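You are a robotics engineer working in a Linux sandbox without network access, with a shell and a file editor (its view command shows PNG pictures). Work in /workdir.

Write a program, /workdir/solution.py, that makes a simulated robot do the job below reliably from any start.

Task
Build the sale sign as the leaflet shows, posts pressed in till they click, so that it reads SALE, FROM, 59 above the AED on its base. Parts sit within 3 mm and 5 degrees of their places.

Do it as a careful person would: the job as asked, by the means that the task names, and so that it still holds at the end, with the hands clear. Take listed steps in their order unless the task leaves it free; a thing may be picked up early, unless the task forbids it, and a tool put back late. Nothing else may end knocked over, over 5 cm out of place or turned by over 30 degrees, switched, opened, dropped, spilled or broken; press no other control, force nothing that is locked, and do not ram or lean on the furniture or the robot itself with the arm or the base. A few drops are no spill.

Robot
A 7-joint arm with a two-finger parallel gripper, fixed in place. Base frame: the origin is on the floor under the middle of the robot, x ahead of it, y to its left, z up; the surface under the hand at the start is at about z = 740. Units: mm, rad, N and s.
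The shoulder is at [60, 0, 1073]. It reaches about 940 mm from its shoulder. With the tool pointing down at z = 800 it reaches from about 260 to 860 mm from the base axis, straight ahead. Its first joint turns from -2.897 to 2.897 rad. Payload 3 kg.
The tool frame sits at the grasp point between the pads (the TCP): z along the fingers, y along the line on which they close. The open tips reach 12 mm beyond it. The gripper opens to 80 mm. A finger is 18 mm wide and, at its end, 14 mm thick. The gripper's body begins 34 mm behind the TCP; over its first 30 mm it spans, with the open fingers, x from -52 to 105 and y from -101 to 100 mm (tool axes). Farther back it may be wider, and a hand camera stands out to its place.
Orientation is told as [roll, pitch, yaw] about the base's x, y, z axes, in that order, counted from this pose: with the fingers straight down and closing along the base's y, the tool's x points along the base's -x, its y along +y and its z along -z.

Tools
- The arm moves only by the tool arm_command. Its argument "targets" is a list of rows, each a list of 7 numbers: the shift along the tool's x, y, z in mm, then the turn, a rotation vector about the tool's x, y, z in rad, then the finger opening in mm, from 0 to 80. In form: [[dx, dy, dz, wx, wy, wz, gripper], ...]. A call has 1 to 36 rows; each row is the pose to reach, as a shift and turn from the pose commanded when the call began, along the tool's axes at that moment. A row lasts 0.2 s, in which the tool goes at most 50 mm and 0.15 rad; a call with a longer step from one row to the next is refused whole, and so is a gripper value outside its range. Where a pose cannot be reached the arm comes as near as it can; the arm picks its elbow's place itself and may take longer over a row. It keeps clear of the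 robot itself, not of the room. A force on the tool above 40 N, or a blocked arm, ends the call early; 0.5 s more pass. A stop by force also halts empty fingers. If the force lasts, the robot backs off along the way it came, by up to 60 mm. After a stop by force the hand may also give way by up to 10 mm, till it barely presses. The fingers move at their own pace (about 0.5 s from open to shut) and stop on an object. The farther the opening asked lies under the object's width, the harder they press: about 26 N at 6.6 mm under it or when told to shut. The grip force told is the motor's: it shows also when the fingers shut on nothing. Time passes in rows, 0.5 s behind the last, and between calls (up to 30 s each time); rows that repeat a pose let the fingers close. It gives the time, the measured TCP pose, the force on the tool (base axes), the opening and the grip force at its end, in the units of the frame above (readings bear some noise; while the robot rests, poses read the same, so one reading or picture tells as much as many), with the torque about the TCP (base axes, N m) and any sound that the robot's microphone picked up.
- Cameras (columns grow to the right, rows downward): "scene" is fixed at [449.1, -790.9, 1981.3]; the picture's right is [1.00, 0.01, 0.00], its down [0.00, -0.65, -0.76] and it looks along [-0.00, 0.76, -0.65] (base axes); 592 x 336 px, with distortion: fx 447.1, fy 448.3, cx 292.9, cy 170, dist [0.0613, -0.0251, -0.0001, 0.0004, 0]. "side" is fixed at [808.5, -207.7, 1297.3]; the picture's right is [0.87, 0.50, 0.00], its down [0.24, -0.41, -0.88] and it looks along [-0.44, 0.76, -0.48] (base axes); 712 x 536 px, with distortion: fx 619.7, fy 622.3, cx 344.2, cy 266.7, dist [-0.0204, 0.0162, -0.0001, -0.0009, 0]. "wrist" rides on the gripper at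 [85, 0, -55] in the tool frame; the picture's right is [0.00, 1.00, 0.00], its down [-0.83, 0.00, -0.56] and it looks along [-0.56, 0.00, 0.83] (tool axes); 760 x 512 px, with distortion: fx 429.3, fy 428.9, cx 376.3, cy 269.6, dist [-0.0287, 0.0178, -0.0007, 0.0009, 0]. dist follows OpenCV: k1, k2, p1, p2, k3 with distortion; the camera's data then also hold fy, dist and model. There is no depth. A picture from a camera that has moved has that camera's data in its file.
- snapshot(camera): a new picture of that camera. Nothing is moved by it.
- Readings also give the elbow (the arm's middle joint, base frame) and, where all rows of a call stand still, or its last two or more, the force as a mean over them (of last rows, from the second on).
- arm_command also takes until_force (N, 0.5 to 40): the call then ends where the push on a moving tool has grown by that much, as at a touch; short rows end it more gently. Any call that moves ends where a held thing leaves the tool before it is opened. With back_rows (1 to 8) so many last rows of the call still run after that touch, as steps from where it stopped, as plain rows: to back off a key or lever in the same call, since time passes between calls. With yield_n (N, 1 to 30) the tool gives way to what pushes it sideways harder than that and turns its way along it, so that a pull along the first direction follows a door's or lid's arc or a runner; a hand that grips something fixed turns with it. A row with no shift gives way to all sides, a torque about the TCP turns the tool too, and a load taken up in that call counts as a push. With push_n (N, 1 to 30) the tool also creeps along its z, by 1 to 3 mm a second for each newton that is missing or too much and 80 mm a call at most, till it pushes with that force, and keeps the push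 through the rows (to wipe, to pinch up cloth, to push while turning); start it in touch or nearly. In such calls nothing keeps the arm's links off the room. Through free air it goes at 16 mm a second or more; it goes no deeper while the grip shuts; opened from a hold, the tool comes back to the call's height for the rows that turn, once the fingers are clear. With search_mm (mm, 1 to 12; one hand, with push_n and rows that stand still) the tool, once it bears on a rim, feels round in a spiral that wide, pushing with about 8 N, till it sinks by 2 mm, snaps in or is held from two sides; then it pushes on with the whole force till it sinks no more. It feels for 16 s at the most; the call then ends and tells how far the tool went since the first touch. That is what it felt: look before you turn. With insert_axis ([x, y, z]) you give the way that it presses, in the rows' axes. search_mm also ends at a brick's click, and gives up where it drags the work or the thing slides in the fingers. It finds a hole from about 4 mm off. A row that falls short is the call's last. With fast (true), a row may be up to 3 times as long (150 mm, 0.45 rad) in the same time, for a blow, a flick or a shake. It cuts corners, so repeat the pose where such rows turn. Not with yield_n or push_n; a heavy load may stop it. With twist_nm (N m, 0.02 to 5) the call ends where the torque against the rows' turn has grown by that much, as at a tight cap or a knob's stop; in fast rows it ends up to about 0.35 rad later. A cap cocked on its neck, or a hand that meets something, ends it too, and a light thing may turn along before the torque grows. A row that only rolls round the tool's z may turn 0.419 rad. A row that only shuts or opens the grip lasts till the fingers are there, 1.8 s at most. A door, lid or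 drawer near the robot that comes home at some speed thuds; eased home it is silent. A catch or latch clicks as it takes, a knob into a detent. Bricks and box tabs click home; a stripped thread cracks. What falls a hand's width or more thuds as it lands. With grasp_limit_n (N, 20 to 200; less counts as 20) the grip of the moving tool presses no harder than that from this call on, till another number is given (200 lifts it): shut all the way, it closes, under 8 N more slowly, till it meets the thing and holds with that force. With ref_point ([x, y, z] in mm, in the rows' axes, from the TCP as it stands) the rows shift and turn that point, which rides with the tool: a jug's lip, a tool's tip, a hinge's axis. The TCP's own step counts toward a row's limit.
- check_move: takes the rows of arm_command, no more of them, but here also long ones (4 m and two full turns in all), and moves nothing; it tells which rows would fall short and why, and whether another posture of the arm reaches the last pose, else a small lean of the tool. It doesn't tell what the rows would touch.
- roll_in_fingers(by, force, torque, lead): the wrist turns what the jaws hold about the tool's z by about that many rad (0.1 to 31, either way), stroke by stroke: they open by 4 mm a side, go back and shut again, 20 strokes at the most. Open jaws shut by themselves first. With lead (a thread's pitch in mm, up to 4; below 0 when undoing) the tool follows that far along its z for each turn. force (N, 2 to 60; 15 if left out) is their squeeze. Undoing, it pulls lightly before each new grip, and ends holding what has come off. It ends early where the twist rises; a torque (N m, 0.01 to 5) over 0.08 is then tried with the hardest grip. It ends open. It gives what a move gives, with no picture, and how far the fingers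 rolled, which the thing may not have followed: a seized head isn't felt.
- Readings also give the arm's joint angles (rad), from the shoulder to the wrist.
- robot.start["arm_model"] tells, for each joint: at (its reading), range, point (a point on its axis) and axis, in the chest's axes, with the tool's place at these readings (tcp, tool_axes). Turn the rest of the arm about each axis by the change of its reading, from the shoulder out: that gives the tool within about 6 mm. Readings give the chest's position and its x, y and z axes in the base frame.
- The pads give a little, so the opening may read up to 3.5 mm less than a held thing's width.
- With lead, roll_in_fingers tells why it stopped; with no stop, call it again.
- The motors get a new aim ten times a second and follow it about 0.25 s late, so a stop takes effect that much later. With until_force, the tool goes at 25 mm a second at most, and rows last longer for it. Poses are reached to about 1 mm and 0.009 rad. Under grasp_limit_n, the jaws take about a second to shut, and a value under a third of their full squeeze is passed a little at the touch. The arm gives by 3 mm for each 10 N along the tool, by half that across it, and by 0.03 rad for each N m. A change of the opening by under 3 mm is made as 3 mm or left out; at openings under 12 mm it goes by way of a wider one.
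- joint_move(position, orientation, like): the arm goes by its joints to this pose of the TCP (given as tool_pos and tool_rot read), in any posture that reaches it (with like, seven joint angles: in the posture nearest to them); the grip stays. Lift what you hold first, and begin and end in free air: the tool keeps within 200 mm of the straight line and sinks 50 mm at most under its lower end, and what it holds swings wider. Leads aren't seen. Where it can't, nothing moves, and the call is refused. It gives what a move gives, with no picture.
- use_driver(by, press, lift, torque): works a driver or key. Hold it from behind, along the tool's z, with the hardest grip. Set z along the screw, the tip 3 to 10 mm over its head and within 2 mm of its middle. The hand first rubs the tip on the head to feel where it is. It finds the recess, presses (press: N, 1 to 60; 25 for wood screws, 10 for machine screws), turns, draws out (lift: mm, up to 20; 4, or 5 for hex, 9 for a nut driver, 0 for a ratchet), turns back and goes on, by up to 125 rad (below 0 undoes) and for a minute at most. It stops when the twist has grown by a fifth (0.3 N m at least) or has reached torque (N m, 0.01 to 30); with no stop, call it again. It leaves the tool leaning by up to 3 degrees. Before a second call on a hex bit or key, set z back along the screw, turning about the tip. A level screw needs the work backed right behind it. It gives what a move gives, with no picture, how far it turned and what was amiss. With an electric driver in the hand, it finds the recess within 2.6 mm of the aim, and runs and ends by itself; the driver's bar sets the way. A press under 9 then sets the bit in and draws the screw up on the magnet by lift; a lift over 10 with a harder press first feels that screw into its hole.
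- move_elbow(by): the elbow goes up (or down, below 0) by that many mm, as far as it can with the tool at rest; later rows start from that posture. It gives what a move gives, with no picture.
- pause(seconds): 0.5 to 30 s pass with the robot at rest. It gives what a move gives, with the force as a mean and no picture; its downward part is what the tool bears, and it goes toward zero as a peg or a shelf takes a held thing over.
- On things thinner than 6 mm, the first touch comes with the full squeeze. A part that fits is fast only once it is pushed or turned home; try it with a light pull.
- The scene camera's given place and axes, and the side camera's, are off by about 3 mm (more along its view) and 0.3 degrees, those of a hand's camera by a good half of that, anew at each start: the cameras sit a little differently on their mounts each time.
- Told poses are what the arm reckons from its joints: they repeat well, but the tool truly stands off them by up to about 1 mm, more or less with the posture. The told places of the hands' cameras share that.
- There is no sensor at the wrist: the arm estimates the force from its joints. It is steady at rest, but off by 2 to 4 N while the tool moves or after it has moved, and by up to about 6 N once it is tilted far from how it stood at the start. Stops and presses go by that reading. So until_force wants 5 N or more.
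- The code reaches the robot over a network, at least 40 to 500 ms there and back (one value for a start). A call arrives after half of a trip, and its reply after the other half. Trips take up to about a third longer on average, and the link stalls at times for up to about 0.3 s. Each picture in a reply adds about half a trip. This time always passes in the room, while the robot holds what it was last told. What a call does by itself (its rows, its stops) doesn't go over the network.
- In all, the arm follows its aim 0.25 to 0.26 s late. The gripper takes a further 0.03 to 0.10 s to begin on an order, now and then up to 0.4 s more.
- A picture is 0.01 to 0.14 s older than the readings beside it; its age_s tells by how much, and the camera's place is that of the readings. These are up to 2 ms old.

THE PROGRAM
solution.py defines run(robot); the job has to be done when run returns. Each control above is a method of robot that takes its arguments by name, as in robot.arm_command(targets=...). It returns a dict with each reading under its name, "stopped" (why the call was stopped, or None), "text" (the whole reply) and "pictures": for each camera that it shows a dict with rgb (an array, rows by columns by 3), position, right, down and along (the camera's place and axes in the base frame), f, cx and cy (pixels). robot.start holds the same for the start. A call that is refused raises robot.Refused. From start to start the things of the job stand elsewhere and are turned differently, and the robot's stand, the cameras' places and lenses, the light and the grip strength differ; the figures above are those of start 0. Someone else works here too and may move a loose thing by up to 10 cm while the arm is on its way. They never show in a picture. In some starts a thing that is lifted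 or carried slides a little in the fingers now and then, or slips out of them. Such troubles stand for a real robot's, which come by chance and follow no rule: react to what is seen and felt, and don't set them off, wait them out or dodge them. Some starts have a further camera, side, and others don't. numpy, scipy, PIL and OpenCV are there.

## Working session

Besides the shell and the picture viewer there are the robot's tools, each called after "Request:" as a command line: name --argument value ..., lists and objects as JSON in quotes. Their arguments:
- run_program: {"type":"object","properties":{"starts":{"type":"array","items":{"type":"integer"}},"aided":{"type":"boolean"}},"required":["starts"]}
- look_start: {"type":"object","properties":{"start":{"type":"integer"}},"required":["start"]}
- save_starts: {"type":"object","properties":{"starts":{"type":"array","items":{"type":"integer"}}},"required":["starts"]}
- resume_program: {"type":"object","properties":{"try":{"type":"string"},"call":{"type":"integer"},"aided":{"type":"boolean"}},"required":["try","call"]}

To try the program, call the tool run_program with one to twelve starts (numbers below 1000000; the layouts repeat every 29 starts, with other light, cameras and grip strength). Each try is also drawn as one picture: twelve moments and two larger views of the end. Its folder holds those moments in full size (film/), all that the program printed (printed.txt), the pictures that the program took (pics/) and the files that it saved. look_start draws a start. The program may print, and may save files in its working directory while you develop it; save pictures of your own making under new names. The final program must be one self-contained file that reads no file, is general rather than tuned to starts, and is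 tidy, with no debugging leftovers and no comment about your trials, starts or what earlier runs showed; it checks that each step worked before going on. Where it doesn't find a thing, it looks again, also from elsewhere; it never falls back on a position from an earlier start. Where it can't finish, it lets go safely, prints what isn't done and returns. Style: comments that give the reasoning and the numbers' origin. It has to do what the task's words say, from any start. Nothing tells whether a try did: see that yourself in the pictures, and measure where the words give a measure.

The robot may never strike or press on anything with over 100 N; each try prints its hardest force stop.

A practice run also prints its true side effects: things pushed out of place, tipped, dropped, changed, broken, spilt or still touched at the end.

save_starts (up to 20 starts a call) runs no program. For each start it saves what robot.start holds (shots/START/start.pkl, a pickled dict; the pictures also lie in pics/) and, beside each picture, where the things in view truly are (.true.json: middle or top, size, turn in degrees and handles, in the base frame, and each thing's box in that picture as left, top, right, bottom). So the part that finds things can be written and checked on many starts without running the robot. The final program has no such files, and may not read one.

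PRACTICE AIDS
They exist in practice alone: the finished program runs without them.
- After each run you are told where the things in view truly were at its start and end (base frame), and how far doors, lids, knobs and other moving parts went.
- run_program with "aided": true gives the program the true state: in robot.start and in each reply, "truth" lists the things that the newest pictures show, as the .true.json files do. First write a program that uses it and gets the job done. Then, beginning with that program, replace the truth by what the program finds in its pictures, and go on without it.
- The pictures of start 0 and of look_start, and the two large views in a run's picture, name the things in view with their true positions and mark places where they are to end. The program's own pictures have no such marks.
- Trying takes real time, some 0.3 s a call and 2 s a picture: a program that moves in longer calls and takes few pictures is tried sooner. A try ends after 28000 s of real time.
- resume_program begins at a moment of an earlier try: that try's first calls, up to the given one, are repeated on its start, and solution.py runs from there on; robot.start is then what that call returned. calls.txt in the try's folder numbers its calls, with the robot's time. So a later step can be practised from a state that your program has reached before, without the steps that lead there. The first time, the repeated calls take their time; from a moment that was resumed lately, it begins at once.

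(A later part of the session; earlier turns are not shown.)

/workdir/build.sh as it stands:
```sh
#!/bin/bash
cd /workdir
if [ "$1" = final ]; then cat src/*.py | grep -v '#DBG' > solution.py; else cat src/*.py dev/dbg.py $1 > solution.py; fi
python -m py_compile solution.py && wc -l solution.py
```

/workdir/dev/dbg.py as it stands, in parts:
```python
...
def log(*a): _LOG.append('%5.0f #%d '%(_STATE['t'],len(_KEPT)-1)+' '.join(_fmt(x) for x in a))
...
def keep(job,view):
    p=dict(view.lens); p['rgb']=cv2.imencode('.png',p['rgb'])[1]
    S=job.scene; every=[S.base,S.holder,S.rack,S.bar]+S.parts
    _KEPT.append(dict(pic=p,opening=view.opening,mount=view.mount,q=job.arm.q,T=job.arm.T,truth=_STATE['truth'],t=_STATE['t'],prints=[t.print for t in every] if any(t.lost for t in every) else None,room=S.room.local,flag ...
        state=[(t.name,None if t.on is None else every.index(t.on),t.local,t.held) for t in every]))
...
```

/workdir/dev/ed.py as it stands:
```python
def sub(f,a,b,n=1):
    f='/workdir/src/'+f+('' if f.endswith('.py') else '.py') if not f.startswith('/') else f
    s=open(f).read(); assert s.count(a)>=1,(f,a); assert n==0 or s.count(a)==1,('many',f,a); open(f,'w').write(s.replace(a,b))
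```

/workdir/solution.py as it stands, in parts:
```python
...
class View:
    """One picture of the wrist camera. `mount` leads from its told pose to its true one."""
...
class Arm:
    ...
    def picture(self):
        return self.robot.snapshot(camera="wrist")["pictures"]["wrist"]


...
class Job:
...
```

```bash
cd /workdir; sed -n 1400,1850p solution.py
```

```text
        if part is self.scene.bar and half[2] > half[1]:
            # On its narrow side the bar cannot be rolled in a grip, as a finger would end up under it.
            # It is let go low down, rolled beyond the 36 degrees at which it tips over.
            lie = at(z=45) @ twist([0, 0, 0, 0.75, 0, 0]) @ inv(frame)
        others = self.scene.things(but=[part])
        spots = carry(self.scene.room.T, grid(*[np.arange(130 - half, half - 130, 24) for half in TABLE_HALF], [10]))
        merit, places = self.openness(spots, part), []
        for _ in range(4):
            x, y, _ = spots[merit.argmax()]
            places += [at(x, y, 0, yaw) @ lie for yaw in np.arange(8) * np.pi / 4]
            merit[norm(spots[:, :2] - (x, y), axis=1) < 70] = -np.inf
        return [place for place, free in zip(places, room(TABLE_TOP.T @ places, part.shape.skin, others)) if free > 12]

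    def stages(self, step):
        """The steps that a part may take from where it lies: the nearer to its goal, the earlier."""
        part, scene = step.part, self.scene
        anyhow = Step(part, TABLE_TOP, [], any_grips(part), gap=13)
        if part.read:
            yield step
        if part.shape in POSTS:
            yield dataclasses.replace(step, grips=anyhow.grips, gap=anyhow.gap)
            sockets = [at(x, 0, HOLDER_TOP, yaw) for x in (0, -HOLDER_X, HOLDER_X) for yaw in (0, np.pi)]
            yield self.vacant(dataclasses.replace(anyhow, carrier=scene.holder, places=sockets, entry=TENON))
        for turns in ((0,), (-np.pi / 2, np.pi / 2)) if part.shape in CARDS else ():
            yield dataclasses.replace(anyhow, carrier=scene.rack, places=self.rack_places(part, turns), entry=RAIL_TOP - RACK_FLOOR)
        yield dataclasses.replace(table_step(part, any_grips(part, rough=True)), places=self.table_places(part))

    def gets_on(self, step, number):
        """Whether the part could be taken to a stage that comes before the one with this number."""
        return any(self.transfer(stage, thorough=False) for stage in itertools.islice(self.stages(step), number - 1))

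    def detour(self, step):
        """The next transfer for a part that is not as it came. It is best if a further one will be possible after it."""
        part, fallback = step.part, None
        for number, stage in enumerate(self.stages(step), 1):
            for _ in range(6):
                transfer = self.transfer(stage, thorough=len(stage.places) < 8)
                if transfer is None:
                    break
                if stage.carrier is step.carrier:
                    return transfer
                with self.scene.supposing():
                    part.on, part.local = None, stage.carrier.T @ transfer.place
                    if self.gets_on(step, fallback.dead_end if fallback else number) or (not part.read and self.transfer(step, thorough=False)):
                        return transfer
                fallback = fallback or dataclasses.replace(transfer, dead_end=number)
                stage.places = [place for place in stage.places if norm(place - transfer.place) > 70 * (stage.carrier is self.scene.rack)]
        return fallback

    # ---- sliding things within reach

    def fetch_store(self, step, stuck):
        """A slide of the rack or the holder that leads a loose part out of a dead end: (thing, slide), or None."""
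        part = step.part
        store = self.scene.holder if part.shape in POSTS else self.scene.rack
        towards = np.arctan2(*(self.kinematics.shoulder - store.T[:3, 3])[1::-1])
        goals = [at(far * np.cos(towards + side), far * np.sin(towards + side)) @ store.T @ at(yaw=turn)
                 for far, side, turn in grid((50, 100, 150), (0, 0.6, -0.6), (0, 0.3, -0.3))]
        with self.scene.supposing():
            if stuck.step.carrier is store:
                part.on, part.local = store, inv(store.T) @ part.T
            slide = self.shift(store, lambda: self.gets_on(step, stuck.dead_end), goals)
        return slide and (store, slide)

    def possible(self, steps):
        """Whether these steps could be done in turn."""
        if not steps:
            return True
        step = steps[0]
        for spot in {tuple(place[:3, 3]) for place in self.vacant(step).places}:
            places = [p for p in step.places if tuple(p[:3, 3]) == spot]
            if self.transfer(dataclasses.replace(step, places=places), thorough=False):
                with self.scene.supposing():
                    step.part.on, step.part.local = step.carrier, places[0]
                    if self.possible(steps[1:]):
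                        return True
        return False

    def roomy(self, step, limit):
        """Whether a grip that costs less than the limit would do, with 10 mm of reach to spare: a slide is not exact."""
        farther = at(*10 * unit(step.part.T[:2, 3] - self.kinematics.shoulder[:2])) @ step.part.T
        grips = [(cost, grip) for cost, grip in step.grips if cost < limit and self.kinematics.within_reach(farther @ grip)]
        return self.transfer(dataclasses.replace(step, grips=grips), thorough=False) is not None

    def all_roomy(self, steps, after=()):
        """Whether these steps would be easy to do in turn, once those others are done."""
        with self.scene.supposing():
            for step in [*after, *steps]:
                if step in steps and not self.roomy(self.vacant(step), 2.4 if step.part is self.scene.bar else 0.7):
                    return False
                step.part.on, step.part.local = step.carrier, self.vacant(step).places[0]
        return True

    def placeable(self, steps, spare=0):
        """Whether each part could be put in with a plain grip, wherever it comes from, with so much reach to spare."""
        base = self.scene.base
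        with self.scene.supposing():
            base.T = at(*spare * unit(base.T[:2, 3] - self.kinematics.shoulder[:2])) @ base.T
            for step in map(self.vacant, steps):
                if not any(self.insertion(step, place, grip) for place in step.places for cost, grip in step.grips if cost < 0.7):
                    return False
                step.part.on, step.part.local = base, step.places[0]
        return True

    def graspable(self, part):
        """Whether the part would be easy to take, once it had come down flat on the table."""
        with self.scene.supposing():
            part.T = part.flat()
            step = Step(part, TABLE_TOP, [], any_grips(part), gap=25)
            return (room([part.T], part.shape.skin, self.scene.things(but=[part]))[0] > 8
                    and any(self.descent(part, grip, step.opening(grip)) for _, grip in step.grips if (part.T @ grip)[2, 2] < -0.95))

    def touches(self, part):
        """Where the shut fingertips could press on a part, to draw it along: near its middle and with room, if possible."""
        frame, half = part.lying()
        face, tips, touches = part.T @ frame @ at(z=half[2]), skin(finger_boxes(0)[::2], 30), []
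        for x, y, yaw, lean in grid((0, -0.35, 0.35, -0.7, 0.7), (0, -0.6, 0.6) if half[1] > 15 else [0],
                                    np.arange(12) * np.pi / 6, (0.1, -0.25, 0.3, 0.5, 0.7, 0.9)):
            T = hand_pose(*carry(face, half * (x, y, 0)), yaw, lean) @ at(9 * np.sign(lean), 0, -12)
            touches.append((np.hypot(x, y) + abs(lean), raised(T, -carry(inv(face) @ T, tips)[:, 2].min() / face[2, 2])))
        others = self.scene.things(but=[part])
        free = [room([T], HAND, others + [TABLE_TOP])[0] if self.kinematics.within_reach(T) else 0 for _, T in touches]
        return by_cost((cost - spare / 20, inv(part.T) @ T) for (cost, T), spare in zip(touches, free) if spare > 4)

    def handles(self, thing):
        """Where a thing can be taken hold of to slide it: (grip, opening); with no opening, it is pressed from above."""
        def grips(xs, y, height, opening):
            return [(hand_pose(x, y, height, flip), opening) for x in xs for flip in (0, np.pi)]

        scene = self.scene
        if thing is scene.rack:     # by its front rails, the hand's body just above the strips
            return grips((10, -35, 55), SLOTS[0], RAIL_TOP + 7, 38)
        if thing is scene.base:
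            return grips((0, -41, 41), 0, BASE_TOP - 4, 60)
        if thing is scene.holder:
            return grips((0, -30, -60, 30, 60), 0, HOLDER_TOP - 3, 58)
        level = thing is scene.bar and thing.T[2, 2] > 0.999
        return (grips((0, -40, 40, -75, 75), 0, 15, 44) if level else []) + [(grip, 0) for _, grip in self.touches(thing)]

    def slide(self, thing, descent, opening, goal):
        """Whether the hand can take the thing from that descent to the goal, and rise there."""
        others = self.scene.things(but=[thing] + self.scene.contents(thing))
        poses = [T @ inv(thing.T) @ descent.end for T in line(thing.T, goal)]
        poses.append(raised(poses[-1], 30))
        return (hand_room(poses, opening, others).min() >= 0
                and self.kinematics.follow(line(descent.top, descent.end, 40) + poses, others, descent.posture) is not None)

    def shift(self, thing, good, goals=None, been=()):
        """The least slide of a thing after which good() holds: (descent, opening, goal), or None.

        It keeps 10 mm off other things, or as much as it has now, or had where it has been before.
        """
        scene, shoulder = self.scene, self.kinematics.shoulder[:2]
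        fallen = thing in scene.parts
        if goals is None:
            turns, step = ([0] if fallen else np.arange(-2, 3) * 0.3, 18) if fallen or thing is scene.bar else (np.arange(-2, 3) * 0.2, 14)
            changes = grid(np.arange(-12, 13) * step, np.arange(-12, 13) * step, turns)
            changes = changes[np.argsort(norm(changes * (1, 1, 160), axis=1))][1:]
            middle = carry(thing.T, thing.shape.middle)[:2]
            goals = [at(*middle + (x, y), 0, yaw) @ at(*-middle) @ thing.T for x, y, yaw in changes
                     if np.hypot(x, y) <= 12 * step and norm(middle + (x, y) - shoulder) < max(norm(middle - shoulder) + 1, 650)]
        moving = [thing] + scene.contents(thing)
        points = np.vstack([carry(inv(thing.T) @ t.T, t.shape.skin[::3]) for t in moving])
        others, handles = scene.things(but=moving), None
        need = min(0 if fallen else 10, room([thing.T, *been], points, others).min() - 1) - 3 * fallen      # it may brush along things
        for goal in goals:
            if room([goal], points, others)[0] < need or room(line(thing.T, goal, 10), points, others).min() < need:
                continue
            with scene.supposing():
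                thing.T = goal
                if not good():
                    continue
            if handles is None:
                descents = ((self.descent(thing, grip, opening, 0 if opening else 3), opening) for grip, opening in self.handles(thing))
                handles = list(itertools.islice((handle for handle in descents if handle[0]), 24))
            if not handles:
                break
            for descent, opening in handles:
                if self.slide(thing, descent, opening, goal):
                    return descent, opening, goal
        return None

    def viewpoint(self, point, bearings, slants, distances, opening, load):
        """A free pose from which the camera looks at the point; the earlier of each choice is preferred."""
        things = self.scene.things(but=[load])
        for (_, bearing), (_, slant), (_, far) in sorted(
                itertools.product(*map(enumerate, (bearings, slants, distances))), key=lambda c: sum(n for n, _ in c)):
            T = hand_pose(0, 0, 0, bearing, CAMERA_SLANT - slant)
            T[:3, 3] = point - carry(T @ CAMERA, [0, -0.1 * far, far])      # a little above the fingers in the picture
            clear = load is None or room([T @ load.T], load.shape.skin, things + [TABLE_TOP])[0] > 20
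            if clear and self.open_to(T) and hand_room([T], opening, things)[0] > 20:
                found = self.kinematics.follow([T], things)
                if found and found[0] < 2:
                    return T, found[1][0]
        return None


# ----------------------------------------------------------------------------
# Moving
# ----------------------------------------------------------------------------

class Trouble(Exception):
    """Something did not go as planned; the step may be tried again."""


class GiveUp(Exception):
    """The job cannot be finished."""


class Arm:
    """The robot's controls, in terms of tool poses."""

    def __init__(self, robot):
        self.robot, self.grip, self.clicked = robot, 80.0, False
        self.note(robot.start)
        self.aim = self.T

    def note(self, reply):
        self.T = pose(reply["tool_pos"], Rotation.from_euler("xyz", reply["tool_rot"]).as_matrix() @ FINGERS_DOWN)
        self.q, self.opening = np.array(reply["joint angles"]), reply["opening"]
        self.force, self.stopped = np.array(reply["contact_force"]), reply["stopped"]
        heard = " ".join(line for line in reply["text"].splitlines() if line.startswith("heard"))
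        self.clicked = (self.clicked or "snap" in heard or "click" in heard) and " pop" not in heard       # pop: out again
        if self.stopped:        # the robot then takes the pose that it has as the commanded one
            self.aim = self.T

    def move(self, goal, step=30.0, **options):
        """Straight to a pose. Tells whether the move ran to its end."""
        while True:
            change = untwist(inv(self.aim) @ goal)
            count = int(max(norm(change[:3]) / step, norm(change[3:]) / 0.1)) + 1
            rows = [[*(change * (i + 1) / count).tolist(), self.grip] for i in range(min(count, 36))]
            self.aim = self.aim @ twist(rows[-1][:6])
            self.note(self.robot.arm_command(targets=rows, **options))
            if self.stopped or count <= 36:
                return not self.stopped

    def lower(self, depth, force, step=3.0):
        """Down (or up) till a touch with this force. Tells whether there was one."""
        return not self.move(raised(self.aim, -depth), step, until_force=force)

    def wipe(self, goal, force):
        """Sideways to a pose, pressing down with this force; the robot sets the height."""
        self.move(goal, 7, push_n=force, insert_axis=(-self.aim[2, :3]).tolist())
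        self.aim = self.T

    def feel(self, reach, force):
        """Feels round on a rim in a spiral this wide, and goes in where it sinks."""
        self.move(self.aim, push_n=force, search_mm=reach, insert_axis=(-self.aim[2, :3]).tolist())
        self.aim = self.T

    def jump(self, goal, posture):
        """To a pose by the joints."""
        with warnings.catch_warnings():       # with a level hand the angles are not unique, but any will do
            warnings.simplefilter("ignore")
            turn = Rotation.from_matrix(goal[:3, :3] @ FINGERS_DOWN).as_euler("xyz")
        reply = self.robot.joint_move(position=goal[:3, 3].tolist(), orientation=turn.tolist(), like=posture.tolist())
        self.aim = goal
        self.note(reply)
        return not self.stopped

    def jaws(self, opening):
        if opening != self.grip:
            self.grip = float(opening)
            self.note(self.robot.arm_command(targets=[[0, 0, 0, 0, 0, 0, self.grip]]))

    def shut(self, gently):
        """Gently is the least that the gripper has, 20 N; the jaws then take a second longer."""
        self.grip = 0.0
        self.note(self.robot.arm_command(targets=[[0] * 7] * (8 if gently else 1), grasp_limit_n=20 if gently else 200))

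    def rest(self, seconds=0.5):
        self.note(self.robot.pause(seconds=seconds))

    def picture(self):
        return self.robot.snapshot(camera="wrist")["pictures"]["wrist"]


# ----------------------------------------------------------------------------
# The job
# ----------------------------------------------------------------------------

def nudges(reach, across_only):
    """Offsets at which to feel for an opening, the nearest first. A socket or a groove takes a part from
    1 mm off, so 1.5 mm apart do; the rack's slots have sharp rims and only about 1 mm of play."""
    steps = np.arange(-4, 5)
    points = grid([0], 0.9 * steps) if across_only else grid(steps, steps) @ [[1.5, 0], [0.75, 1.3]]
    points = points[norm(points, axis=1) < reach]
    return points[np.lexsort((np.arctan2(*points.T), norm(points, axis=1).round(1)))]


class Job:
    def __init__(self, robot):
        self.arm, self.scene = Arm(robot), Scene()
        self.kinematics = Kinematics(robot.start)
        self.planner = Planner(self.kinematics, self.scene)
        self.mount = np.eye(4)
        self.load = None        # the part in the hand
        self.taken = None       # its pose there as it was taken,
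        self.gripped = None     # and after the slips that were seen since
        self.sides = []         # where the camera saw the middle between the pads, along the tool's y
        self.targets = []       # (step, place): where it is to go, and failing that, where else
        self.homes = {}         # where things stood before they were slid
        self.bumps = 0
        self.steps, self.done = [], []

    # ---- getting about

    def look(self):
        view = View(self.arm.picture(), self.arm.opening, self.mount)
        return view

    def unload(self, on, local):
        """The load is out of the hand: in a known place, or else lost."""
        part, self.load = self.load, None
        for thing in self.scene.things():
            thing.vouched = False
        part.held, part.lost = False, on is None
        part.on, part.local = on, local

    def went(self, arrived):
        """Checks a move, and that the load is still there."""
        arm, part, why = self.arm, self.load, self.arm.stopped
        if part and "left the tool" in (why or ""):
            arm.rest(1.5)       # till the fingers have shut
        if part and arm.opening < 1.2:
            fallen = arm.T @ part.T         # till it is found, it is taken to have come straight down
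            self.unload(None, raised(fallen, TABLE - carry(fallen, part.shape.skin)[:, 2].min()))
            raise Trouble(f"the {part.name} slipped out of the fingers")
        if not arrived:
            # Something is not as it was thought to be: all that is near the hand is looked at anew.
            self.bumps += 1
            if self.bumps > 5:
                raise GiveUp("the arm keeps meeting something")
            for thing in self.scene.fixtures():
                thing.lost |= thing is not part and not thing.on and norm(thing.T[:2, 3] - arm.T[:2, 3]) < 250
            raise Trouble(f"a move ended early ({why})")

    def travel(self, goal, posture):
        arm, forward = self.arm, self.kinematics.forward
        loads = [None]
        if self.load:       # if possible it goes so high that it clears things even if it sinks in the fingers
            points = carry(self.load.T, self.load.shape.skin)
            loads = [np.vstack([points, points - SINKING * arm.T[2, :3]]), points]
        things = self.scene.things(but=[self.load])
        way = next(filter(None, (self.kinematics.route(arm.q, posture, max(arm.grip, arm.opening), things, load) for load in loads)), None)
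        if way is None:
            self.planner.spurned.append(goal)
            raise Trouble("there is no free way")
        rise, sink = (forward(way[i])[0][:3, 3] - forward(q)[0][:3, 3] for i, q in ((0, arm.q), (-1, posture)))
        if norm(rise) > 10:
            self.went(arm.move(at(*rise) @ arm.aim))
        for start, end in zip(way, way[1:]):
            # In short pieces a joint move keeps to the way that was checked. An upright hand may spin freely.
            lean = norm(forward(np.array([start, end]))[:, :2, 2], axis=1).max()
            pieces = int((abs(end - start) * np.r_[np.ones(6), 1.5 * lean]).max() / 0.9) + 1
            for q in np.linspace(start, end, pieces + 1)[1:]:
                try:
                    self.went(arm.jump(at(*sink) @ goal if np.allclose(q, way[-1]) else forward(q)[0], q))
                except arm.robot.Refused as refusal:
                    self.kinematics.refused.append(posture)
                    raise Trouble(f"a move was refused ({refusal})") from refusal
        if norm(sink) > 10:
            if self.load and self.slipped(self.look()):
                raise Trouble(f"the {self.load.name} has shifted in the fingers")
            self.went(arm.move(goal, 15, until_force=15))
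        else:
            arm.rest()
            self.went(True)

    def view_of(self, point, bearings, slants, distances):
        """A picture of a point from the first of these bearings that can be had, or None."""
        spot = self.planner.viewpoint(np.array(point), bearings, slants, distances, max(self.arm.grip, self.arm.opening), self.load)
        if spot is None:
            return None
        self.travel(*spot)
        return self.look()

    def bearing(self, point):
        return np.arctan2(*(point[:2] - self.kinematics.shoulder[:2])[::-1])

    def views_round(self, point, distances, turns=(0, 1.3, -1.3)):
        """Pictures of a point from several sides."""
        views = [self.view_of(point, self.bearing(point) + turn + np.array([0, -0.3, 0.3, -0.6]) * (np.sign(turn) or 1),
                              (0.45, 0.3, 0.6), distances) for turn in turns]
        return [view for view in views if view]

    def sweeps(self):
        """Overviews of all that is in reach; if asked for more, from farther out and round.

        They are taken from high above, which is clear of all things on the table, found or not.
        """
        for bearings, radius, height in (((1.35, 0.95, 0.55, 0.15, -0.25), 440, 550), ((-0.7, -0.1, 0.35, 0.75, 1.15, 1.6), 560, 480)):
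            views, things = [], self.scene.things(but=[self.load])
            for bearing in bearings:
                T = at(*self.kinematics.shoulder[:2], yaw=bearing) @ hand_pose(radius, 0, TABLE + height, pitch=-0.05)
                found = hand_room([T], 80, things)[0] > 20 and self.kinematics.follow([T], things)
                if found:
                    self.travel(T, found[1][0])
                    views.append(self.look())
            yield views

    # ---- finding things

    def survey(self):
        scene, views = self.scene, [self.look()]
        if self.arm.T[2, 3] < TABLE + 450:
            self.went(self.arm.move(raised(self.arm.aim, 100)))
        for more in self.sweeps():
            views += more
            scene.leaflet = find_leaflet(views)
            missing = [t for t in (scene.base, scene.rack, scene.holder, scene.bar) if t.local is None and not scene.locate(views, t)]
            scene.room.local = find_table(views, self.kinematics.shoulder, scene.fixtures())
            if scene.leaflet and not missing:
                break
        if missing:
            raise Trouble("cannot find the " + ", ".join(thing.name for thing in missing))
        views += self.calibrate()
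        for view in views:
            view.mount = self.mount
        for thing in (scene.rack, scene.holder, scene.bar):
            scene.refine(views, thing, 8, 1.5)
        return True

    def calibrate(self):
        """Views of the base from all round show how the camera truly sits on the hand, and which side is the front."""
        scene, base = self.scene, self.scene.base
        middle, views = carry(base.T, [0, 0, 20]), []
        sides = yaw_of(base.T) + np.pi / 2 * np.arange(4)
        for side in sorted(sides, key=lambda b: wrap(b - self.bearing(middle) - 0.785)):
            views.append(self.view_of(middle, side + np.array([0, 0.3, -0.3, 0.6, -0.6]), (0.5, 0.35, 0.2), (290, 330, 250, 380)))
        views = [view for view in views if view]
        if len(views) < 2:
            raise Trouble("cannot get views of the base")
        scene.refine(views, base, 8, 2)
        share, _ = fit_edges(views, [base], ON_TABLE, scene.things(), (8, 6, 4, 3, 2, 2), (2, 2, 2, 0.004, 0.004, 0.004))
        if share < 0.45 or not scene.face_base(views):
            base.lost = True
            raise Trouble("cannot make out the base")
        self.mount = views[0].mount
        return views

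    def read_cards(self):
        rack = self.scene.rack
        for turn in (0, 0.4, -0.4):
            bearings = yaw_of(rack.T) + np.pi / 2 + turn + np.array([0, 0.25, -0.25, 0.5, -0.5])
            view = self.view_of(carry(rack.T, [0, 40, 50]), bearings, (0.85, 0.7), (330, 400, 470))
            if view:
                self.check(view, rack)
                if self.scene.read_numbers([view]):
                    return True
```

```bash
cd /workdir; sed -n 1850,2294p solution.py
```

```text
                    return True
        raise Trouble("cannot read the cards")

    def check(self, view, thing):
        """Measures a thing anew. If it is not about where it was, it will have to be looked for."""
        before, scene = thing.T, self.scene
        share = scene.refine([view], thing, 4, 1) if thing in (scene.base, scene.holder, scene.rack) else scene.refine_part([view], thing)
        if share < (0.5 if thing.on or thing in (scene.holder, scene.rack) else 0.38):       # black or bare metal shows fewer edges
            thing.T, thing.lost = before, not thing.vouched
            if thing.lost:
                raise Trouble(f"the {thing.name} is not where it was")

    def find_again(self, thing):
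        """Looks for a thing that stands on the table near where it was, from one side after the other."""
        last, middle, views = thing.T, thing.T[:3, 3], []
        for turn in (0, 0.7, -0.7):
            views += self.views_round(middle, (480, 420, 540), [turn])
            if views and self.scene.locate(views, thing, lambda x, y: np.hypot(x - middle[0], y - middle[1]) < 160):
                break
        else:
            if not any(self.scene.locate(views, thing) for views in self.sweeps()):
                raise Trouble(f"cannot find the {thing.name}")
        thing.lost, thing.vouched = False, thing.off(last) < 3

    def search(self, step):
        """Looks for a part that has fallen or moved: round where it was, else all over the table; then from close by."""
        scene, part, arm = self.scene, step.part, self.arm
        last, spot = part.T, carry(part.T, part.shape.middle)
        if not arm.grip:
            arm.jaws(30)
        for place in step.places if part.shape not in POSTS else ():      # over its place, it may have fallen right in
            if norm(carry(scene.base.T @ place, part.shape.middle)[:2] - spot[:2]) < 10 and self.verify(step, place):
                return
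        guesses = [last] + [other.carrier.T @ place for other, place in self.targets[:3] if other.part is part and other.carrier is not TABLE_TOP]

        def found(views):
            if len(views) < 2:
                return False
            scene.review(views, but=part)
            part.on, part.local = None, None
            share = find_fallen(views, part, scene.things(), guesses)
            if share < 0.4:
                part.local = last
            return share >= 0.4

        wide = [self.views_round(np.r_[spot[:2], TABLE + 20], (430, 380, 480))]
        for views in itertools.chain(wide, self.sweeps()):
            if found(views):
                guesses = [part.T]
                close = self.views_round(carry(part.T, part.shape.middle), (270, 310, 360, 420))
                if found(close if len(close) > 1 else close + views):
                    break
        else:
            raise GiveUp(f"cannot find the {part.name}")
        part.lost, self.planner.spurned = False, []
        if part is scene.bar:       # its holes go right through, so either side may be up
            part.T = max(part.T @ half_turns(BAR), key=lambda T: T[2, 2])
        scene.lay_flat(close, part)
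        if part.shape in CARDS:
            scene.orient(close + views, part)
            facing = np.arctan2(*part.T[1::-1, 1]) + np.array([0, 0.4, -0.4, 0.8, -0.8])
            for bearings in (facing, facing + np.pi):
                if not part.read and abs(part.T[2, 1]) < 0.5:       # it stands, so either face can be looked at
                    view = self.view_of(carry(part.T, part.shape.middle), bearings, (0.7, 0.55), (300, 380))
                    close += [view] * bool(view)
                    scene.orient(close, part)
        part.vouched = any(part.off(last @ turn) < 4 for turn in half_turns(part.shape))
        if part.read:
            scene.seat(part)
        for place in step.places if part.read and part.shape not in POSTS else ():
            if part.off(scene.base.T @ place) < 3:
                self.accept(part, place)

    # ---- sliding things within reach

    def slide(self, thing, plan):
        descent, opening, goal = plan
        arm, handle = self.arm, inv(thing.T) @ descent.end
        self.homes.setdefault(thing, thing.T)
        arm.jaws(opening)
        self.travel(descent.top, descent.posture)
        if opening:
            self.check(self.look(), thing)
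        self.went(arm.move(thing.T @ handle, 8, until_force=10))
        if opening:
            arm.shut(gently=False)
            arm.move(goal @ inv(thing.T) @ arm.aim, 6)
        else:
            arm.lower(12, 6)
            arm.wipe(goal @ inv(thing.T) @ arm.aim, 8)
        thing.T, thing.lost = goal, True
        arm.jaws(opening)
        self.went(arm.move(raised(arm.aim, 30)))

    def make_room(self, thing, good, neighbours=()):
        """Slides a thing till good() holds; if it is hemmed in, one of the neighbours gives way first."""
        planner = self.planner
        plan = planner.shift(thing, good)
        if plan:
            return self.slide(thing, plan)
        for other in neighbours:
            with self.scene.supposing():
                other.local = None
                ideal = planner.shift(thing, good)
            aside = ideal and planner.shift(other, lambda: planner.shift(thing, good, [ideal[-1]]))
            if aside:
                return self.slide(other, aside)
        if thing in self.scene.parts:       # a fallen part may have to be worked out of its corner bit by bit
            before = planner.openness(carry(thing.T, thing.shape.middle), thing)
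            plan = planner.shift(thing, lambda: planner.openness(carry(thing.T, thing.shape.middle), thing) > before + 20)
            if plan:
                return self.slide(thing, plan)
        raise GiveUp(f"the {thing.name} cannot be brought within reach")

    def arrange(self):
        """The base and the bar are brought within reach first, while nothing stands in the way."""
        scene, planner, steps = self.scene, self.planner, self.steps
        if not planner.placeable(steps):
            return self.make_room(scene.base, lambda: planner.placeable(steps, 8), [scene.bar])
        good = functools.partial(planner.all_roomy, steps[-1:], steps[:-1])
        plan = not good() and planner.shift(scene.bar, good)
        return self.slide(scene.bar, plan) if plan else True

    def tidy(self):
        """The rack and the holder go back if they had to be slid far."""
        for thing in (self.scene.rack, self.scene.holder):
            home = self.homes.get(thing)
            if home is not None and thing.off(home) > 42:
                goals = [between(home, thing.T, share) for share in np.arange(0, 35, 5) / thing.off(home)]
                # Just short of home will do, and is easier to reach. If it cannot turn where it stands, it is drawn clear first.
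                shifts = [at(*shift) @ thing.T for shift in grid(*[np.arange(-60, 61, 10)] * 2)]
                misses = [norm(thing.corners(T) - thing.corners(home), axis=1).max() for T in shifts]
                nearer = [shifts[i] for i in np.argsort(misses) if misses[i] < thing.off(home) - 8]
                plan = self.planner.shift(thing, lambda: True, goals[::-1][2:] + goals[::-1][:2] + nearer, [home])
                if plan is None:
                    raise GiveUp(f"the {thing.name} cannot be slid back")
                return self.slide(thing, plan)
        return True

    # ---- taking and placing

    def plan(self, step, later):
        """The next transfer for the step's part. If it is out of reach, it is slid nearer instead."""
        scene, planner, part = self.scene, self.planner, step.part
        step = planner.vacant(step)

        def leaves_room(place):
            with scene.supposing():
                part.on, part.local = scene.base, place
                return planner.possible(later[:2])

        if part is scene.posts[0]:      # the other posts must still be able to go in beside it
            step.places = list(filter(leaves_room, step.places)) or step.places
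        as_it_came = part.on or (part is scene.bar and part.T[2, 2] > 0.999)
        transfer = planner.transfer(step) if as_it_came else planner.detour(step)
        if transfer and transfer.dead_end and part is not scene.bar:
            # If the part would only stand there as it stands here, its store is fetched nearer instead.
            alike = (abs((transfer.step.carrier.T @ transfer.place - part.T)[2]) < (0.15, 0.15, 0.15, 4)).all()
            fetch = alike and planner.fetch_store(step, transfer)
            if fetch:
                part.lost = transfer.step.carrier is not TABLE_TOP
                return self.slide(*fetch)
        if transfer:
            return transfer
        carrier = part.on or part
        neighbours = [t for t in scene.fixtures() if t not in (carrier, scene.base)]
        if as_it_came:
            steps = [step] + [s for s in later if s.part.on is carrier]
            return self.make_room(carrier, lambda: planner.all_roomy(steps), neighbours)
        return self.make_room(part, lambda: planner.graspable(part), neighbours)

    def take(self, transfer):
        arm, scene, step, grip = self.arm, self.scene, transfer.step, transfer.grip
        part, span, opening = step.part, step.span(grip), step.opening(grip)
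        edgewise = part.shape in CARDS and span > 10        # the cards are stiff plates, 3 mm thick
        arm.jaws(opening)
        if step.carrier is not scene.base or not part.on and part is not scene.bar:
            if step.carrier is not TABLE_TOP:       # a leaning hand will not see where the part goes in
                for view in self.views_round(carry(step.carrier.T @ transfer.place, [0, 0, 0]), (300, 360, 420), [0]):
                    self.check(view, step.carrier)
        try:
            self.travel(transfer.descent.top, transfer.descent.posture)
            view = self.look()
            for thing in filter(None, (part.on, part)):
                self.check(view, thing)
            goal = raised(part.T @ grip, 3 * edgewise)
            above = raised(goal, arm.aim[2, 3] - goal[2, 3])
            if norm(untwist(inv(arm.aim) @ above) * (1, 1, 1, 50, 50, 50)) > 2.5:
                self.went(arm.move(above, 8, until_force=10))
            if not arm.move(goal, 8, until_force=10):
                part.lost = True
                arm.move(above, 8)
                raise Trouble(f"the hand met something at the {part.name}")
        except Trouble:
            self.planner.spurned += [transfer.descent.end] * (not part.on and part is not scene.bar)
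            raise
        if edgewise and arm.lower(6, 5, 1):        # the tips feel for the table, and stay just off it
            arm.move(raised(arm.aim, 0.8))
        view = self.look()
        if part.on:
            scene.refine_part([view], part)
        arm.shut(gently=edgewise)
        if arm.stopped:     # the tips have scraped on something
            arm.move(raised(arm.aim, 0.7))
            arm.shut(gently=edgewise)
        width = arm.opening
        if not 0.85 * span - 1 < width < span + 1.5:
            arm.jaws(opening)
            part.lost = True
            raise Trouble(f"the fingers missed the {part.name}")

        aside = table_step(part, [])
        home = Step(part, part.on, [], [], TENON if part.on is scene.holder else RAIL_TOP - RACK_FLOOR) if part.on else aside
        origin = inv(home.carrier.T) @ part.T
        self.targets = [(step, transfer.place)] * 2 + [(home, origin)] + [(aside, place) for place in self.planner.table_places(part)]
        # Shutting sets the part square between the pads.
        seen = untwist(inv(view.hand) @ part.T @ grip)
        self.gripped = self.taken = twist(seen * (1, 0, 1, 0, 1, 0)) @ inv(grip)
        self.load, part.on, part.held, part.local = part, None, True, self.gripped
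        free = not arm.lower(-35, 15, 5)
        self.went(True)
        if not free or (step.carrier is not TABLE_TOP and (abs(arm.opening - width) > 2 or self.slipped(self.look()))):
            print(f"The {part.name} has shifted in the fingers, so it is set down and taken anew.")
            self.targets[:3] = self.targets[2], self.targets[0]
            if self.enter(home, origin, 0):
                self.went(arm.move(raised(arm.aim, 30)))

    def slipped(self, view, probed=False):
        """Measures the load in the hand, and tells whether it has moved there."""
        part = self.load
        part.T = at(y=np.median(self.sides or [0])) @ self.gripped
        share = self.scene.refine_held(view, part, self.taken @ inv(self.gripped), probed)
        if part.shape in POSTS and share > 0.6:
            self.sides.append(carry(part.T @ inv(self.gripped), [0, 0, 30])[1])
        moved = norm((part.corners() - part.corners(self.gripped))[:, ::2], axis=1).max() > 5
        if moved:
            self.gripped = twist(untwist(part.T @ inv(self.gripped)) * (1, 0, 1, 0, 1, 0)) @ self.gripped
        return moved

    def put(self, step, place):
        """Takes the load to a place and puts it in. Tells whether that could be done."""
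        arm, part, carrier = self.arm, step.part, step.carrier
        for _ in range(3):
            insertion = self.planner.insertion(step, place, inv(self.gripped), lenient=True)
            if insertion is None:
                return False
            self.travel(insertion.top, insertion.posture)
            view = self.look()
            if not self.slipped(view):
                break
        # If the camera looks down, it sees the part and its place together, and their errors cancel.
        sighted = carrier is not TABLE_TOP and min(arm.T[2, 2], view.told[2, 2]) < -0.85
        if not sighted:
            part.T = self.gripped
        for height in (7, 4, 2, 2) if sighted else (4,):
            if sighted:
                self.check(view, carrier)
            goal = raised(carrier.T @ place, step.entry + height)
            off = untwist(inv(goal) @ view.hand @ part.T)
            if sighted and height < 7 and norm(off[:2]) < 0.7:
                break
            touched = not arm.move(arm.aim @ inv(view.hand) @ goal @ inv(part.T), 3, until_force=8)
            self.went(True)
            if touched:
                break
            view = self.look()
        entered = self.enter(step, place, insertion.end[2, 3] - (insertion.top[2, 3] - step.entry - 15), view)
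        self.went(arm.move(raised(arm.aim, max(insertion.top[2, 3] - arm.aim[2, 3], 10))))
        return entered

    def enter(self, step, place, slide, before=None):
        """Lowers the load from above its entry till `slide` short of its place, feeling about where it
        does not go in at once, and lets go. Tells whether it went in. `before` is the last picture of it."""
        arm, part, scene = self.arm, step.part, self.scene
        home, post = step.carrier.T @ place, part.shape in POSTS

        def height():
            return part.corners(arm.T @ part.T)[:, 2].min() - part.corners(home)[:, 2].min()

        hover, arm.clicked = arm.aim, False
        for number, nudge in enumerate(nudges(5 if post or step.carrier is scene.rack else 3.1, step.carrier is scene.rack)):
            if post and number % 5 == 1:        # it may have sunk in the fingers since, or swung on the rim
                view = self.look()
                if self.slipped(view) or self.slipped(view, probed=True):
                    return False
            if number:
                arm.move(at(*step.carrier.T[:2, :2] @ nudge) @ hover, 3, until_force=12)
            caught = False
            if step.carrier is scene.base and not post:
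                # Where a card or the bar catches on a post, it swings in the fingers with hardly any force.
                caught = arm.lower(height() - step.entry + PROBE, 8, 3)
                self.went(True)
                view = self.look()
                if not unmoved(before, view, part) and self.slipped(view, probed=True):
                    return False
            # A card that runs in its grooves may rub hard enough to stop the hand; it then only has to go on.
            for _ in range(3 if step.carrier is scene.base and part.shape in CARDS else 1):
                stopped = caught or arm.lower(height() - slide + (4 if slide < 1 else 0), 8, 3)
                self.went(True)
                if not stopped or height() < slide + 4:
                    break
            if step.carrier is TABLE_TOP:
                break
            if step.carrier is scene.rack and number % 4 == 0 and height() > 0.6 * step.entry and arm.opening < 10:
                arm.feel(4, 8)      # also finds a slot that is a little askew; a card held by its edges would only swing
                self.went(True)
            if post and 3 < height() < step.entry - 3.5:
                # It has found the mouth. Either it rubs, or it hangs lower than was seen and is at its catch already.
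                extra, force = (8, 22) if step.carrier is scene.base else (0, 14)     # the arm gives by 3 mm for each 10 N
                arm.lower(height() + extra, force, 1.5)
                self.went(True)
            if post and arm.clicked or height() < slide + (4 if step.carrier is scene.base else 0.6 * step.entry):
                break
            hover = raised(hover, max(arm.T[2, 3] + 3 - hover[2, 3], 0))
            self.went(not arm.lower(arm.aim[2, 3] - hover[2, 3], 30, 5))
        else:
            return False
        if post and step.carrier is scene.base:
            if not self.press():
                return False
            self.done.append(part)
        arm.jaws(step.opening(inv(self.gripped)))
        # In the sign, or back where it came from, it is as expected; elsewhere it has to be looked at.
        if step.carrier is scene.base or (step.carrier is not TABLE_TOP and not step.grips):
            self.unload(step.carrier, place)
        else:
            self.unload(None, home)
        return True

    def press(self):
        """Presses a post till it clicks; that takes 12 to 18 N. If no click is heard, a light pull tells."""
        arm = self.arm
        for force in (20, 28, 35):
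            arm.lower(16, force, 1.5)
            self.went(True)
            if arm.clicked:
                return True
        arm.move(raised(arm.aim, 2))
        fast = arm.lower(-8, 8, 1)
        if not fast:
            arm.lower(-TENON, 15)
        return fast

    def sign_view(self):
        """A picture of the sign's front."""
        base = self.scene.base
        front = yaw_of(base.T) + np.pi / 2 + np.array([0, 0.35, -0.35, 0.7, -0.7])
        view = self.view_of(carry(base.T, [0, 0, 120]), front, (0.9, 0.75, 0.6, 0.45), (370, 430, 320))
        view = view or self.view_of(carry(base.T, [0, 0, 120]), front + np.pi, (0.9, 0.75, 0.6, 0.45), (370, 430, 320))
        if view is None:
            raise Trouble("cannot get a view of the sign")
        self.check(view, base)
        return view

    def verify(self, step, place):
        """Looks whether a card or the bar sits in its place."""
        part, view = step.part, self.sign_view()
        with self.scene.supposing():
            part.on, part.local = self.scene.base, place
            seated = self.scene.seated(view, part)
        if seated:
            self.accept(part, place)
        return seated

    def accept(self, part, place):
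        part.on, part.local, part.lost = self.scene.base, place, False
        self.done.append(part)

    def advance(self, step, later):
        """Does the next thing that the step's part needs. Tells whether it is in its place."""
        part = step.part
        if part.held:
            if not self.targets:
                raise GiveUp(f"the {part.name} cannot be put down")
            if not self.put(*self.targets[0]):
                del self.targets[0]
        elif part.lost:
            self.search(step)
        elif part.on is self.scene.base:
            part.lost = not self.verify(step, part.local)
        else:
            transfer = self.plan(step, later)
            if transfer:
                self.take(transfer)
        return part in self.done

    def persist(self, action, tries, part=None):
        """Repeats an action till it tells that it is done. Things that have moved are found again first."""
        reason = "it took too many tries"
        for _ in range(tries):
            try:
                for thing in self.scene.fixtures():
                    if thing.lost and thing is not part:
                        self.find_again(thing)
                if action():
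                    return
            except Trouble as trouble:
                if reason != str(trouble):
                    print(f"Trying again: {trouble}.")
                reason = str(trouble)
        raise GiveUp(reason)

    def inspect(self):
        """A last look at the sign, which also leaves the hand clear of it. The posts have clicked, and carry all the rest."""
        view = self.sign_view()
        self.done = [part for part in self.done if part.shape in POSTS or self.scene.seated(view, part)]
        return True

    def build(self):
        scene, base = self.scene, self.scene.base
        self.persist(self.survey, 3)
        self.persist(self.read_cards, 3)
        five, nine = (next(card for card in scene.numbers if card.name == name) for name in "59")
        outer = (-POST_X, POST_X)
        # In the leaflet's order. Each card comes to stand on the one below it.
        self.steps = [post_step(scene.posts[0], base, outer), post_step(scene.posts[1], base, [0]), post_step(scene.posts[2], base, outer),
                      card_step(five, base, -POST_X / 2, 0), card_step(nine, base, POST_X / 2, 0),
                      card_step(scene.strips[0], base, 0, 100), card_step(scene.strips[1], base, 0, 140), bar_step(scene.bar, base)]
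        self.persist(self.arrange, 8)
        for i, step in enumerate(self.steps):
            self.persist(functools.partial(self.advance, step, self.steps[i + 1:]), 40, step.part)
        self.persist(self.tidy, 6)
        self.persist(self.inspect, 3)

    def withdraw(self):
        """Ends safely: what is still held is set down, and the hand goes up."""
        for target in [target for target in self.targets if target[0].carrier is not self.scene.base][:5]:
            with contextlib.suppress(Trouble, GiveUp):
                if self.load:
                    self.put(*target)
        if self.load:
            self.arm.lower(300, 8, 5)
        self.arm.jaws(40)
        self.arm.lower(-120, 15, 5)


def run(robot):
    job = Job(robot)
    try:
        job.build()
    except (GiveUp, robot.Refused) as reason:
        print(f"Cannot go on: {reason}.")
        job.withdraw()
    missing = [step.part.name for step in job.steps if step.part not in job.done] if job.steps else ["all parts"]
    print("Not in place: " + ", ".join(missing) + "." if missing else "The sign is built.")
```

```bash
cd /workdir; grep -n -A4 "def look" src/80_job.py; grep -n -A14 "^def run" src/80_job.py; grep -h "slide base" runs/*/log.txt | awk '{print $5,$6,$7}' | sort | uniq -c; grep -h "slide post holder" runs/*/log.txt | awk '{print $6,$7,$8}' | sort | uniq -c; cat dev/dbg.py | head -70
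```

```text
31:    def look(self):
32-        view = View(self.arm.picture(), self.arm.opening, self.mount)
33-        keep(self, view)  #DBG
34-        return view
35-
635:def run(robot):
636-    job = Job(robot)
637-    try:
638-        job.build()
639-    except (GiveUp, robot.Refused) as reason:
640-        print(f"Cannot go on: {reason}.")
641-        log("GIVEUP", reason)  #DBG
642-        job.look()  #DBG
643-        job.withdraw()
644-    finally:  #DBG
645-        finish()  #DBG
646-    missing = [step.part.name for step in job.steps if step.part not in job.done] if job.steps else ["all parts"]
647-    print("Not in place: " + ", ".join(missing) + "." if missing else "The sign is built.")
      6 [-14.0 -14.0 0.00]
      1 [-14.0 -28.0 0.00]
      3 [-19.8 -1.04 0.00
      3 [0.00 -28.0 0.00]
      1 [-23.1 -44.3 0.00]
      1 [-40.6 -29.2 0.00]
      3 [0.00 -112.0 0.00]
      1 [42.0 -84.0 0.00]
import pickle as _pk, time as _time
np.set_printoptions(precision=2, suppress=True, linewidth=200)
_LOG=[]; _KEPT=[]; _STATE={'t':0,'truth':None}
def _fmt(a):
    if isinstance(a,(float,np.floating)): return '%.2f'%a
    if isinstance(a,np.ndarray): return '['+' '.join('%.1f'%x if abs(x)>=10 else '%.2f'%x for x in a.ravel())+']'
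    if isinstance(a,(list,tuple)): return '('+' '.join(_fmt(x) for x in a)+')'
    return str(a)
def log(*a): _LOG.append('%5.0f #%d '%(_STATE['t'],len(_KEPT)-1)+' '.join(_fmt(x) for x in a))
def odd(r):
    _STATE['t']=r['time_s']
    extra=[l for l in r['text'].split('\n') if l.split(':')[0] not in ('time_s','tool_pos','tool_rot','contact_force','torque','opening','finger_force','joint angles','elbow','chest position','chest axes','mean force','stops so far') and not l.startswith('joints allow') and 'changed by as much' not in l and l.strip()]
    if extra: log('  !!',extra)
    leg=_STATE.pop('leg',None)
    if leg and r['stopped']: log('  LEG',leg[0],leg[1],np.array(r['joint angles']))
def _picture(self):
    r=self.robot.snapshot(camera='wrist'); _STATE['truth']=r.get('truth'); return r['pictures']['wrist']
Arm.picture=_picture
def keep(job,view):
    p=dict(view.lens); p['rgb']=cv2.imencode('.png',p['rgb'])[1]
    S=job.scene; every=[S.base,S.holder,S.rack,S.bar]+S.parts
    _KEPT.append(dict(pic=p,opening=view.opening,mount=view.mount,q=job.arm.q,T=job.arm.T,truth=_STATE['truth'],t=_STATE['t'],prints=[t.print for t in every] if any(t.lost for t in every) else None,room=S.room.local,flags=[(t.lost,t.read) for t in every],leaflet=S.leaflet and (S.leaflet.shape.boxes,S.leaflet.T),
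        state=[(t.name,None if t.on is None else every.index(t.on),t.local,t.held) for t in every]))
def compare(job):
    T=_STATE['truth']
    if not T: return
    for t in (T if isinstance(T,list) else T['things']):
        for n,th in (('sign base',job.scene.base),('post holder',job.scene.holder),('card rack',job.scene.rack),('black top bar',job.scene.bar)):
            if t['name']==n and not th.held and th.local is not None: log('truth',n,th.T[:2,3]-t['centre'][:2],np.degrees(wrap(yaw_of(th.T)-np.radians(t['yaw']))))
def finish():
    import resource; log('rss',resource.getrusage(resource.RUSAGE_SELF).ru_maxrss//1000)
    open('log.txt','w').write('\n'.join(_LOG)+'\n'); _pk.dump(_KEPT,open('kept.pkl','wb'))
_NAMES={'first long post':'long post','second long post':'long post','short post':'short post','5':'five','9':'nine','FROM':'red word','SALE':'white word','top bar':'top bar'}
def true_of(part):
    T=[t for t in (_STATE['truth'] or []) if _NAMES.get(part.name,'?') in t['name']]
    if part.local is not None: T=sorted(T,key=lambda t:norm(t['centre']-carry(part.T,part.shape.middle)))[:1]
    return [(np.array(t['centre']),t['tilt']) for t in T]
_PLAN={'drop':0.0,'slide':0.0,'only':None}; _HAD=set()
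def mishap(job,when,way=None):
    part,arm=job.load,job.arm
    if part is None or (part.name,when) in _HAD: return
    _HAD.add((part.name,when))
    if _PLAN['only'] and part.name not in _PLAN['only']: return
    rng=np.random.default_rng(int(abs(job.scene.base.T[0,3])*1000)+len(_HAD))
    if when=='lift' and rng.random()<_PLAN['slide']:
        s=rng.uniform(5,14 if part.shape in CARDS else 11 if part.shape is BAR else 23); th=rng.normal()*0.02
        arm.jaws(arm.opening+5); arm.move(raised(arm.aim,s)@twist([0,0,0,0,th,0])); arm.jaws(0); log('FORCED SLIDE',s,th*1e3)
    if when=='carry' and rng.random()<_PLAN.get(part.name,_PLAN['drop']):
        f=rng.uniform(0.15,0.9); K=job.kinematics; q=way[0]+f*(way[1]-way[0]); T=K.forward(q)[0]; arm.jump(T,q)
        d=unit(K.forward(q+0.05*(way[1]-way[0]))[0][:3,3]-T[:3,3])*rng.uniform(3,12); d=inv(T)[:3,:3]@d
        rows=[[*(d*(i+1)).tolist(),0,0,0,0 if i<1 else arm.opening+8] for i in range(4)]
        arm.aim=arm.aim@twist(rows[-1][:6]); arm.note(arm.robot.arm_command(targets=rows)); arm.grip=1.; arm.jaws(0); log('FORCED DROP',f,arm.T[:3,3]); job.went(True)
```

```bash
cd /workdir/dev; cat > e.py <<'EOF'
from ed import sub
sub('80_job','''        view = View(self.arm.picture(), self.arm.opening, self.mount)
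        keep(self, view)  #DBG
        return view
''','''        return View(self.arm.picture(), self.arm.opening, self.mount)
''')
sub('80_job','''    except (GiveUp, robot.Refused) as reason:
        print(f"Cannot go on: {reason}.")
        log("GIVEUP", reason)  #DBG
''','''    except Exception as reason:     # whatever ends the job, the hand has to let go safely
        print(f"Cannot go on: {reason}.")
        log("GIVEUP", reason, __import__("traceback").format_exc())  #DBG
''')
sub('80_job','''            with contextlib.suppress(Trouble, GiveUp):
''','''            with contextlib.suppress(Trouble, GiveUp, self.arm.robot.Refused):
''')
EOF
python e.py; cat >> dbg.py <<'EOF'
_look=Job.look
def _kept_look(self):
    view=_look(self); keep(self,view); return view
Job.look=_kept_look
EOF
cd ..; ./build.sh; ./build.sh final; python dev/lint.py; grep -n -i -E "debug|DBG|trial|start [0-9]|earlier run|TODO|open\(|pickle|truth" solution.py; tail -25 solution.py; md5sum solution.py; rm -rf src_v49; cp -r src src_v49; cp solution.py /tmp/final_v49.py
```

```text
2390 solution.py
2293 solution.py
unused def run 2285
longest [138, 138, 138, 139, 139, 139, 144, 146]
640:def in_the_open(points, things):
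657:            fits = (length < LONG + 15) & in_the_open(ends.mean(1), things)
            self.persist(functools.partial(self.advance, step, self.steps[i + 1:]), 40, step.part)
        self.persist(self.tidy, 6)
        self.persist(self.inspect, 3)

    def withdraw(self):
        """Ends safely: what is still held is set down, and the hand goes up."""
        for target in [target for target in self.targets if target[0].carrier is not self.scene.base][:5]:
            with contextlib.suppress(Trouble, GiveUp, self.arm.robot.Refused):
                if self.load:
                    self.put(*target)
        if self.load:
            self.arm.lower(300, 8, 5)
        self.arm.jaws(40)
        self.arm.lower(-120, 15, 5)


def run(robot):
    job = Job(robot)
    try:
        job.build()
    except Exception as reason:     # whatever ends the job, the hand has to let go safely
        print(f"Cannot go on: {reason}.")
        job.withdraw()
    missing = [step.part.name for step in job.steps if step.part not in job.done] if job.steps else ["all parts"]
    print("Not in place: " + ", ".join(missing) + "." if missing else "The sign is built.")
3913c13e616079bb8d8b99b980dd6023  solution.py
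```

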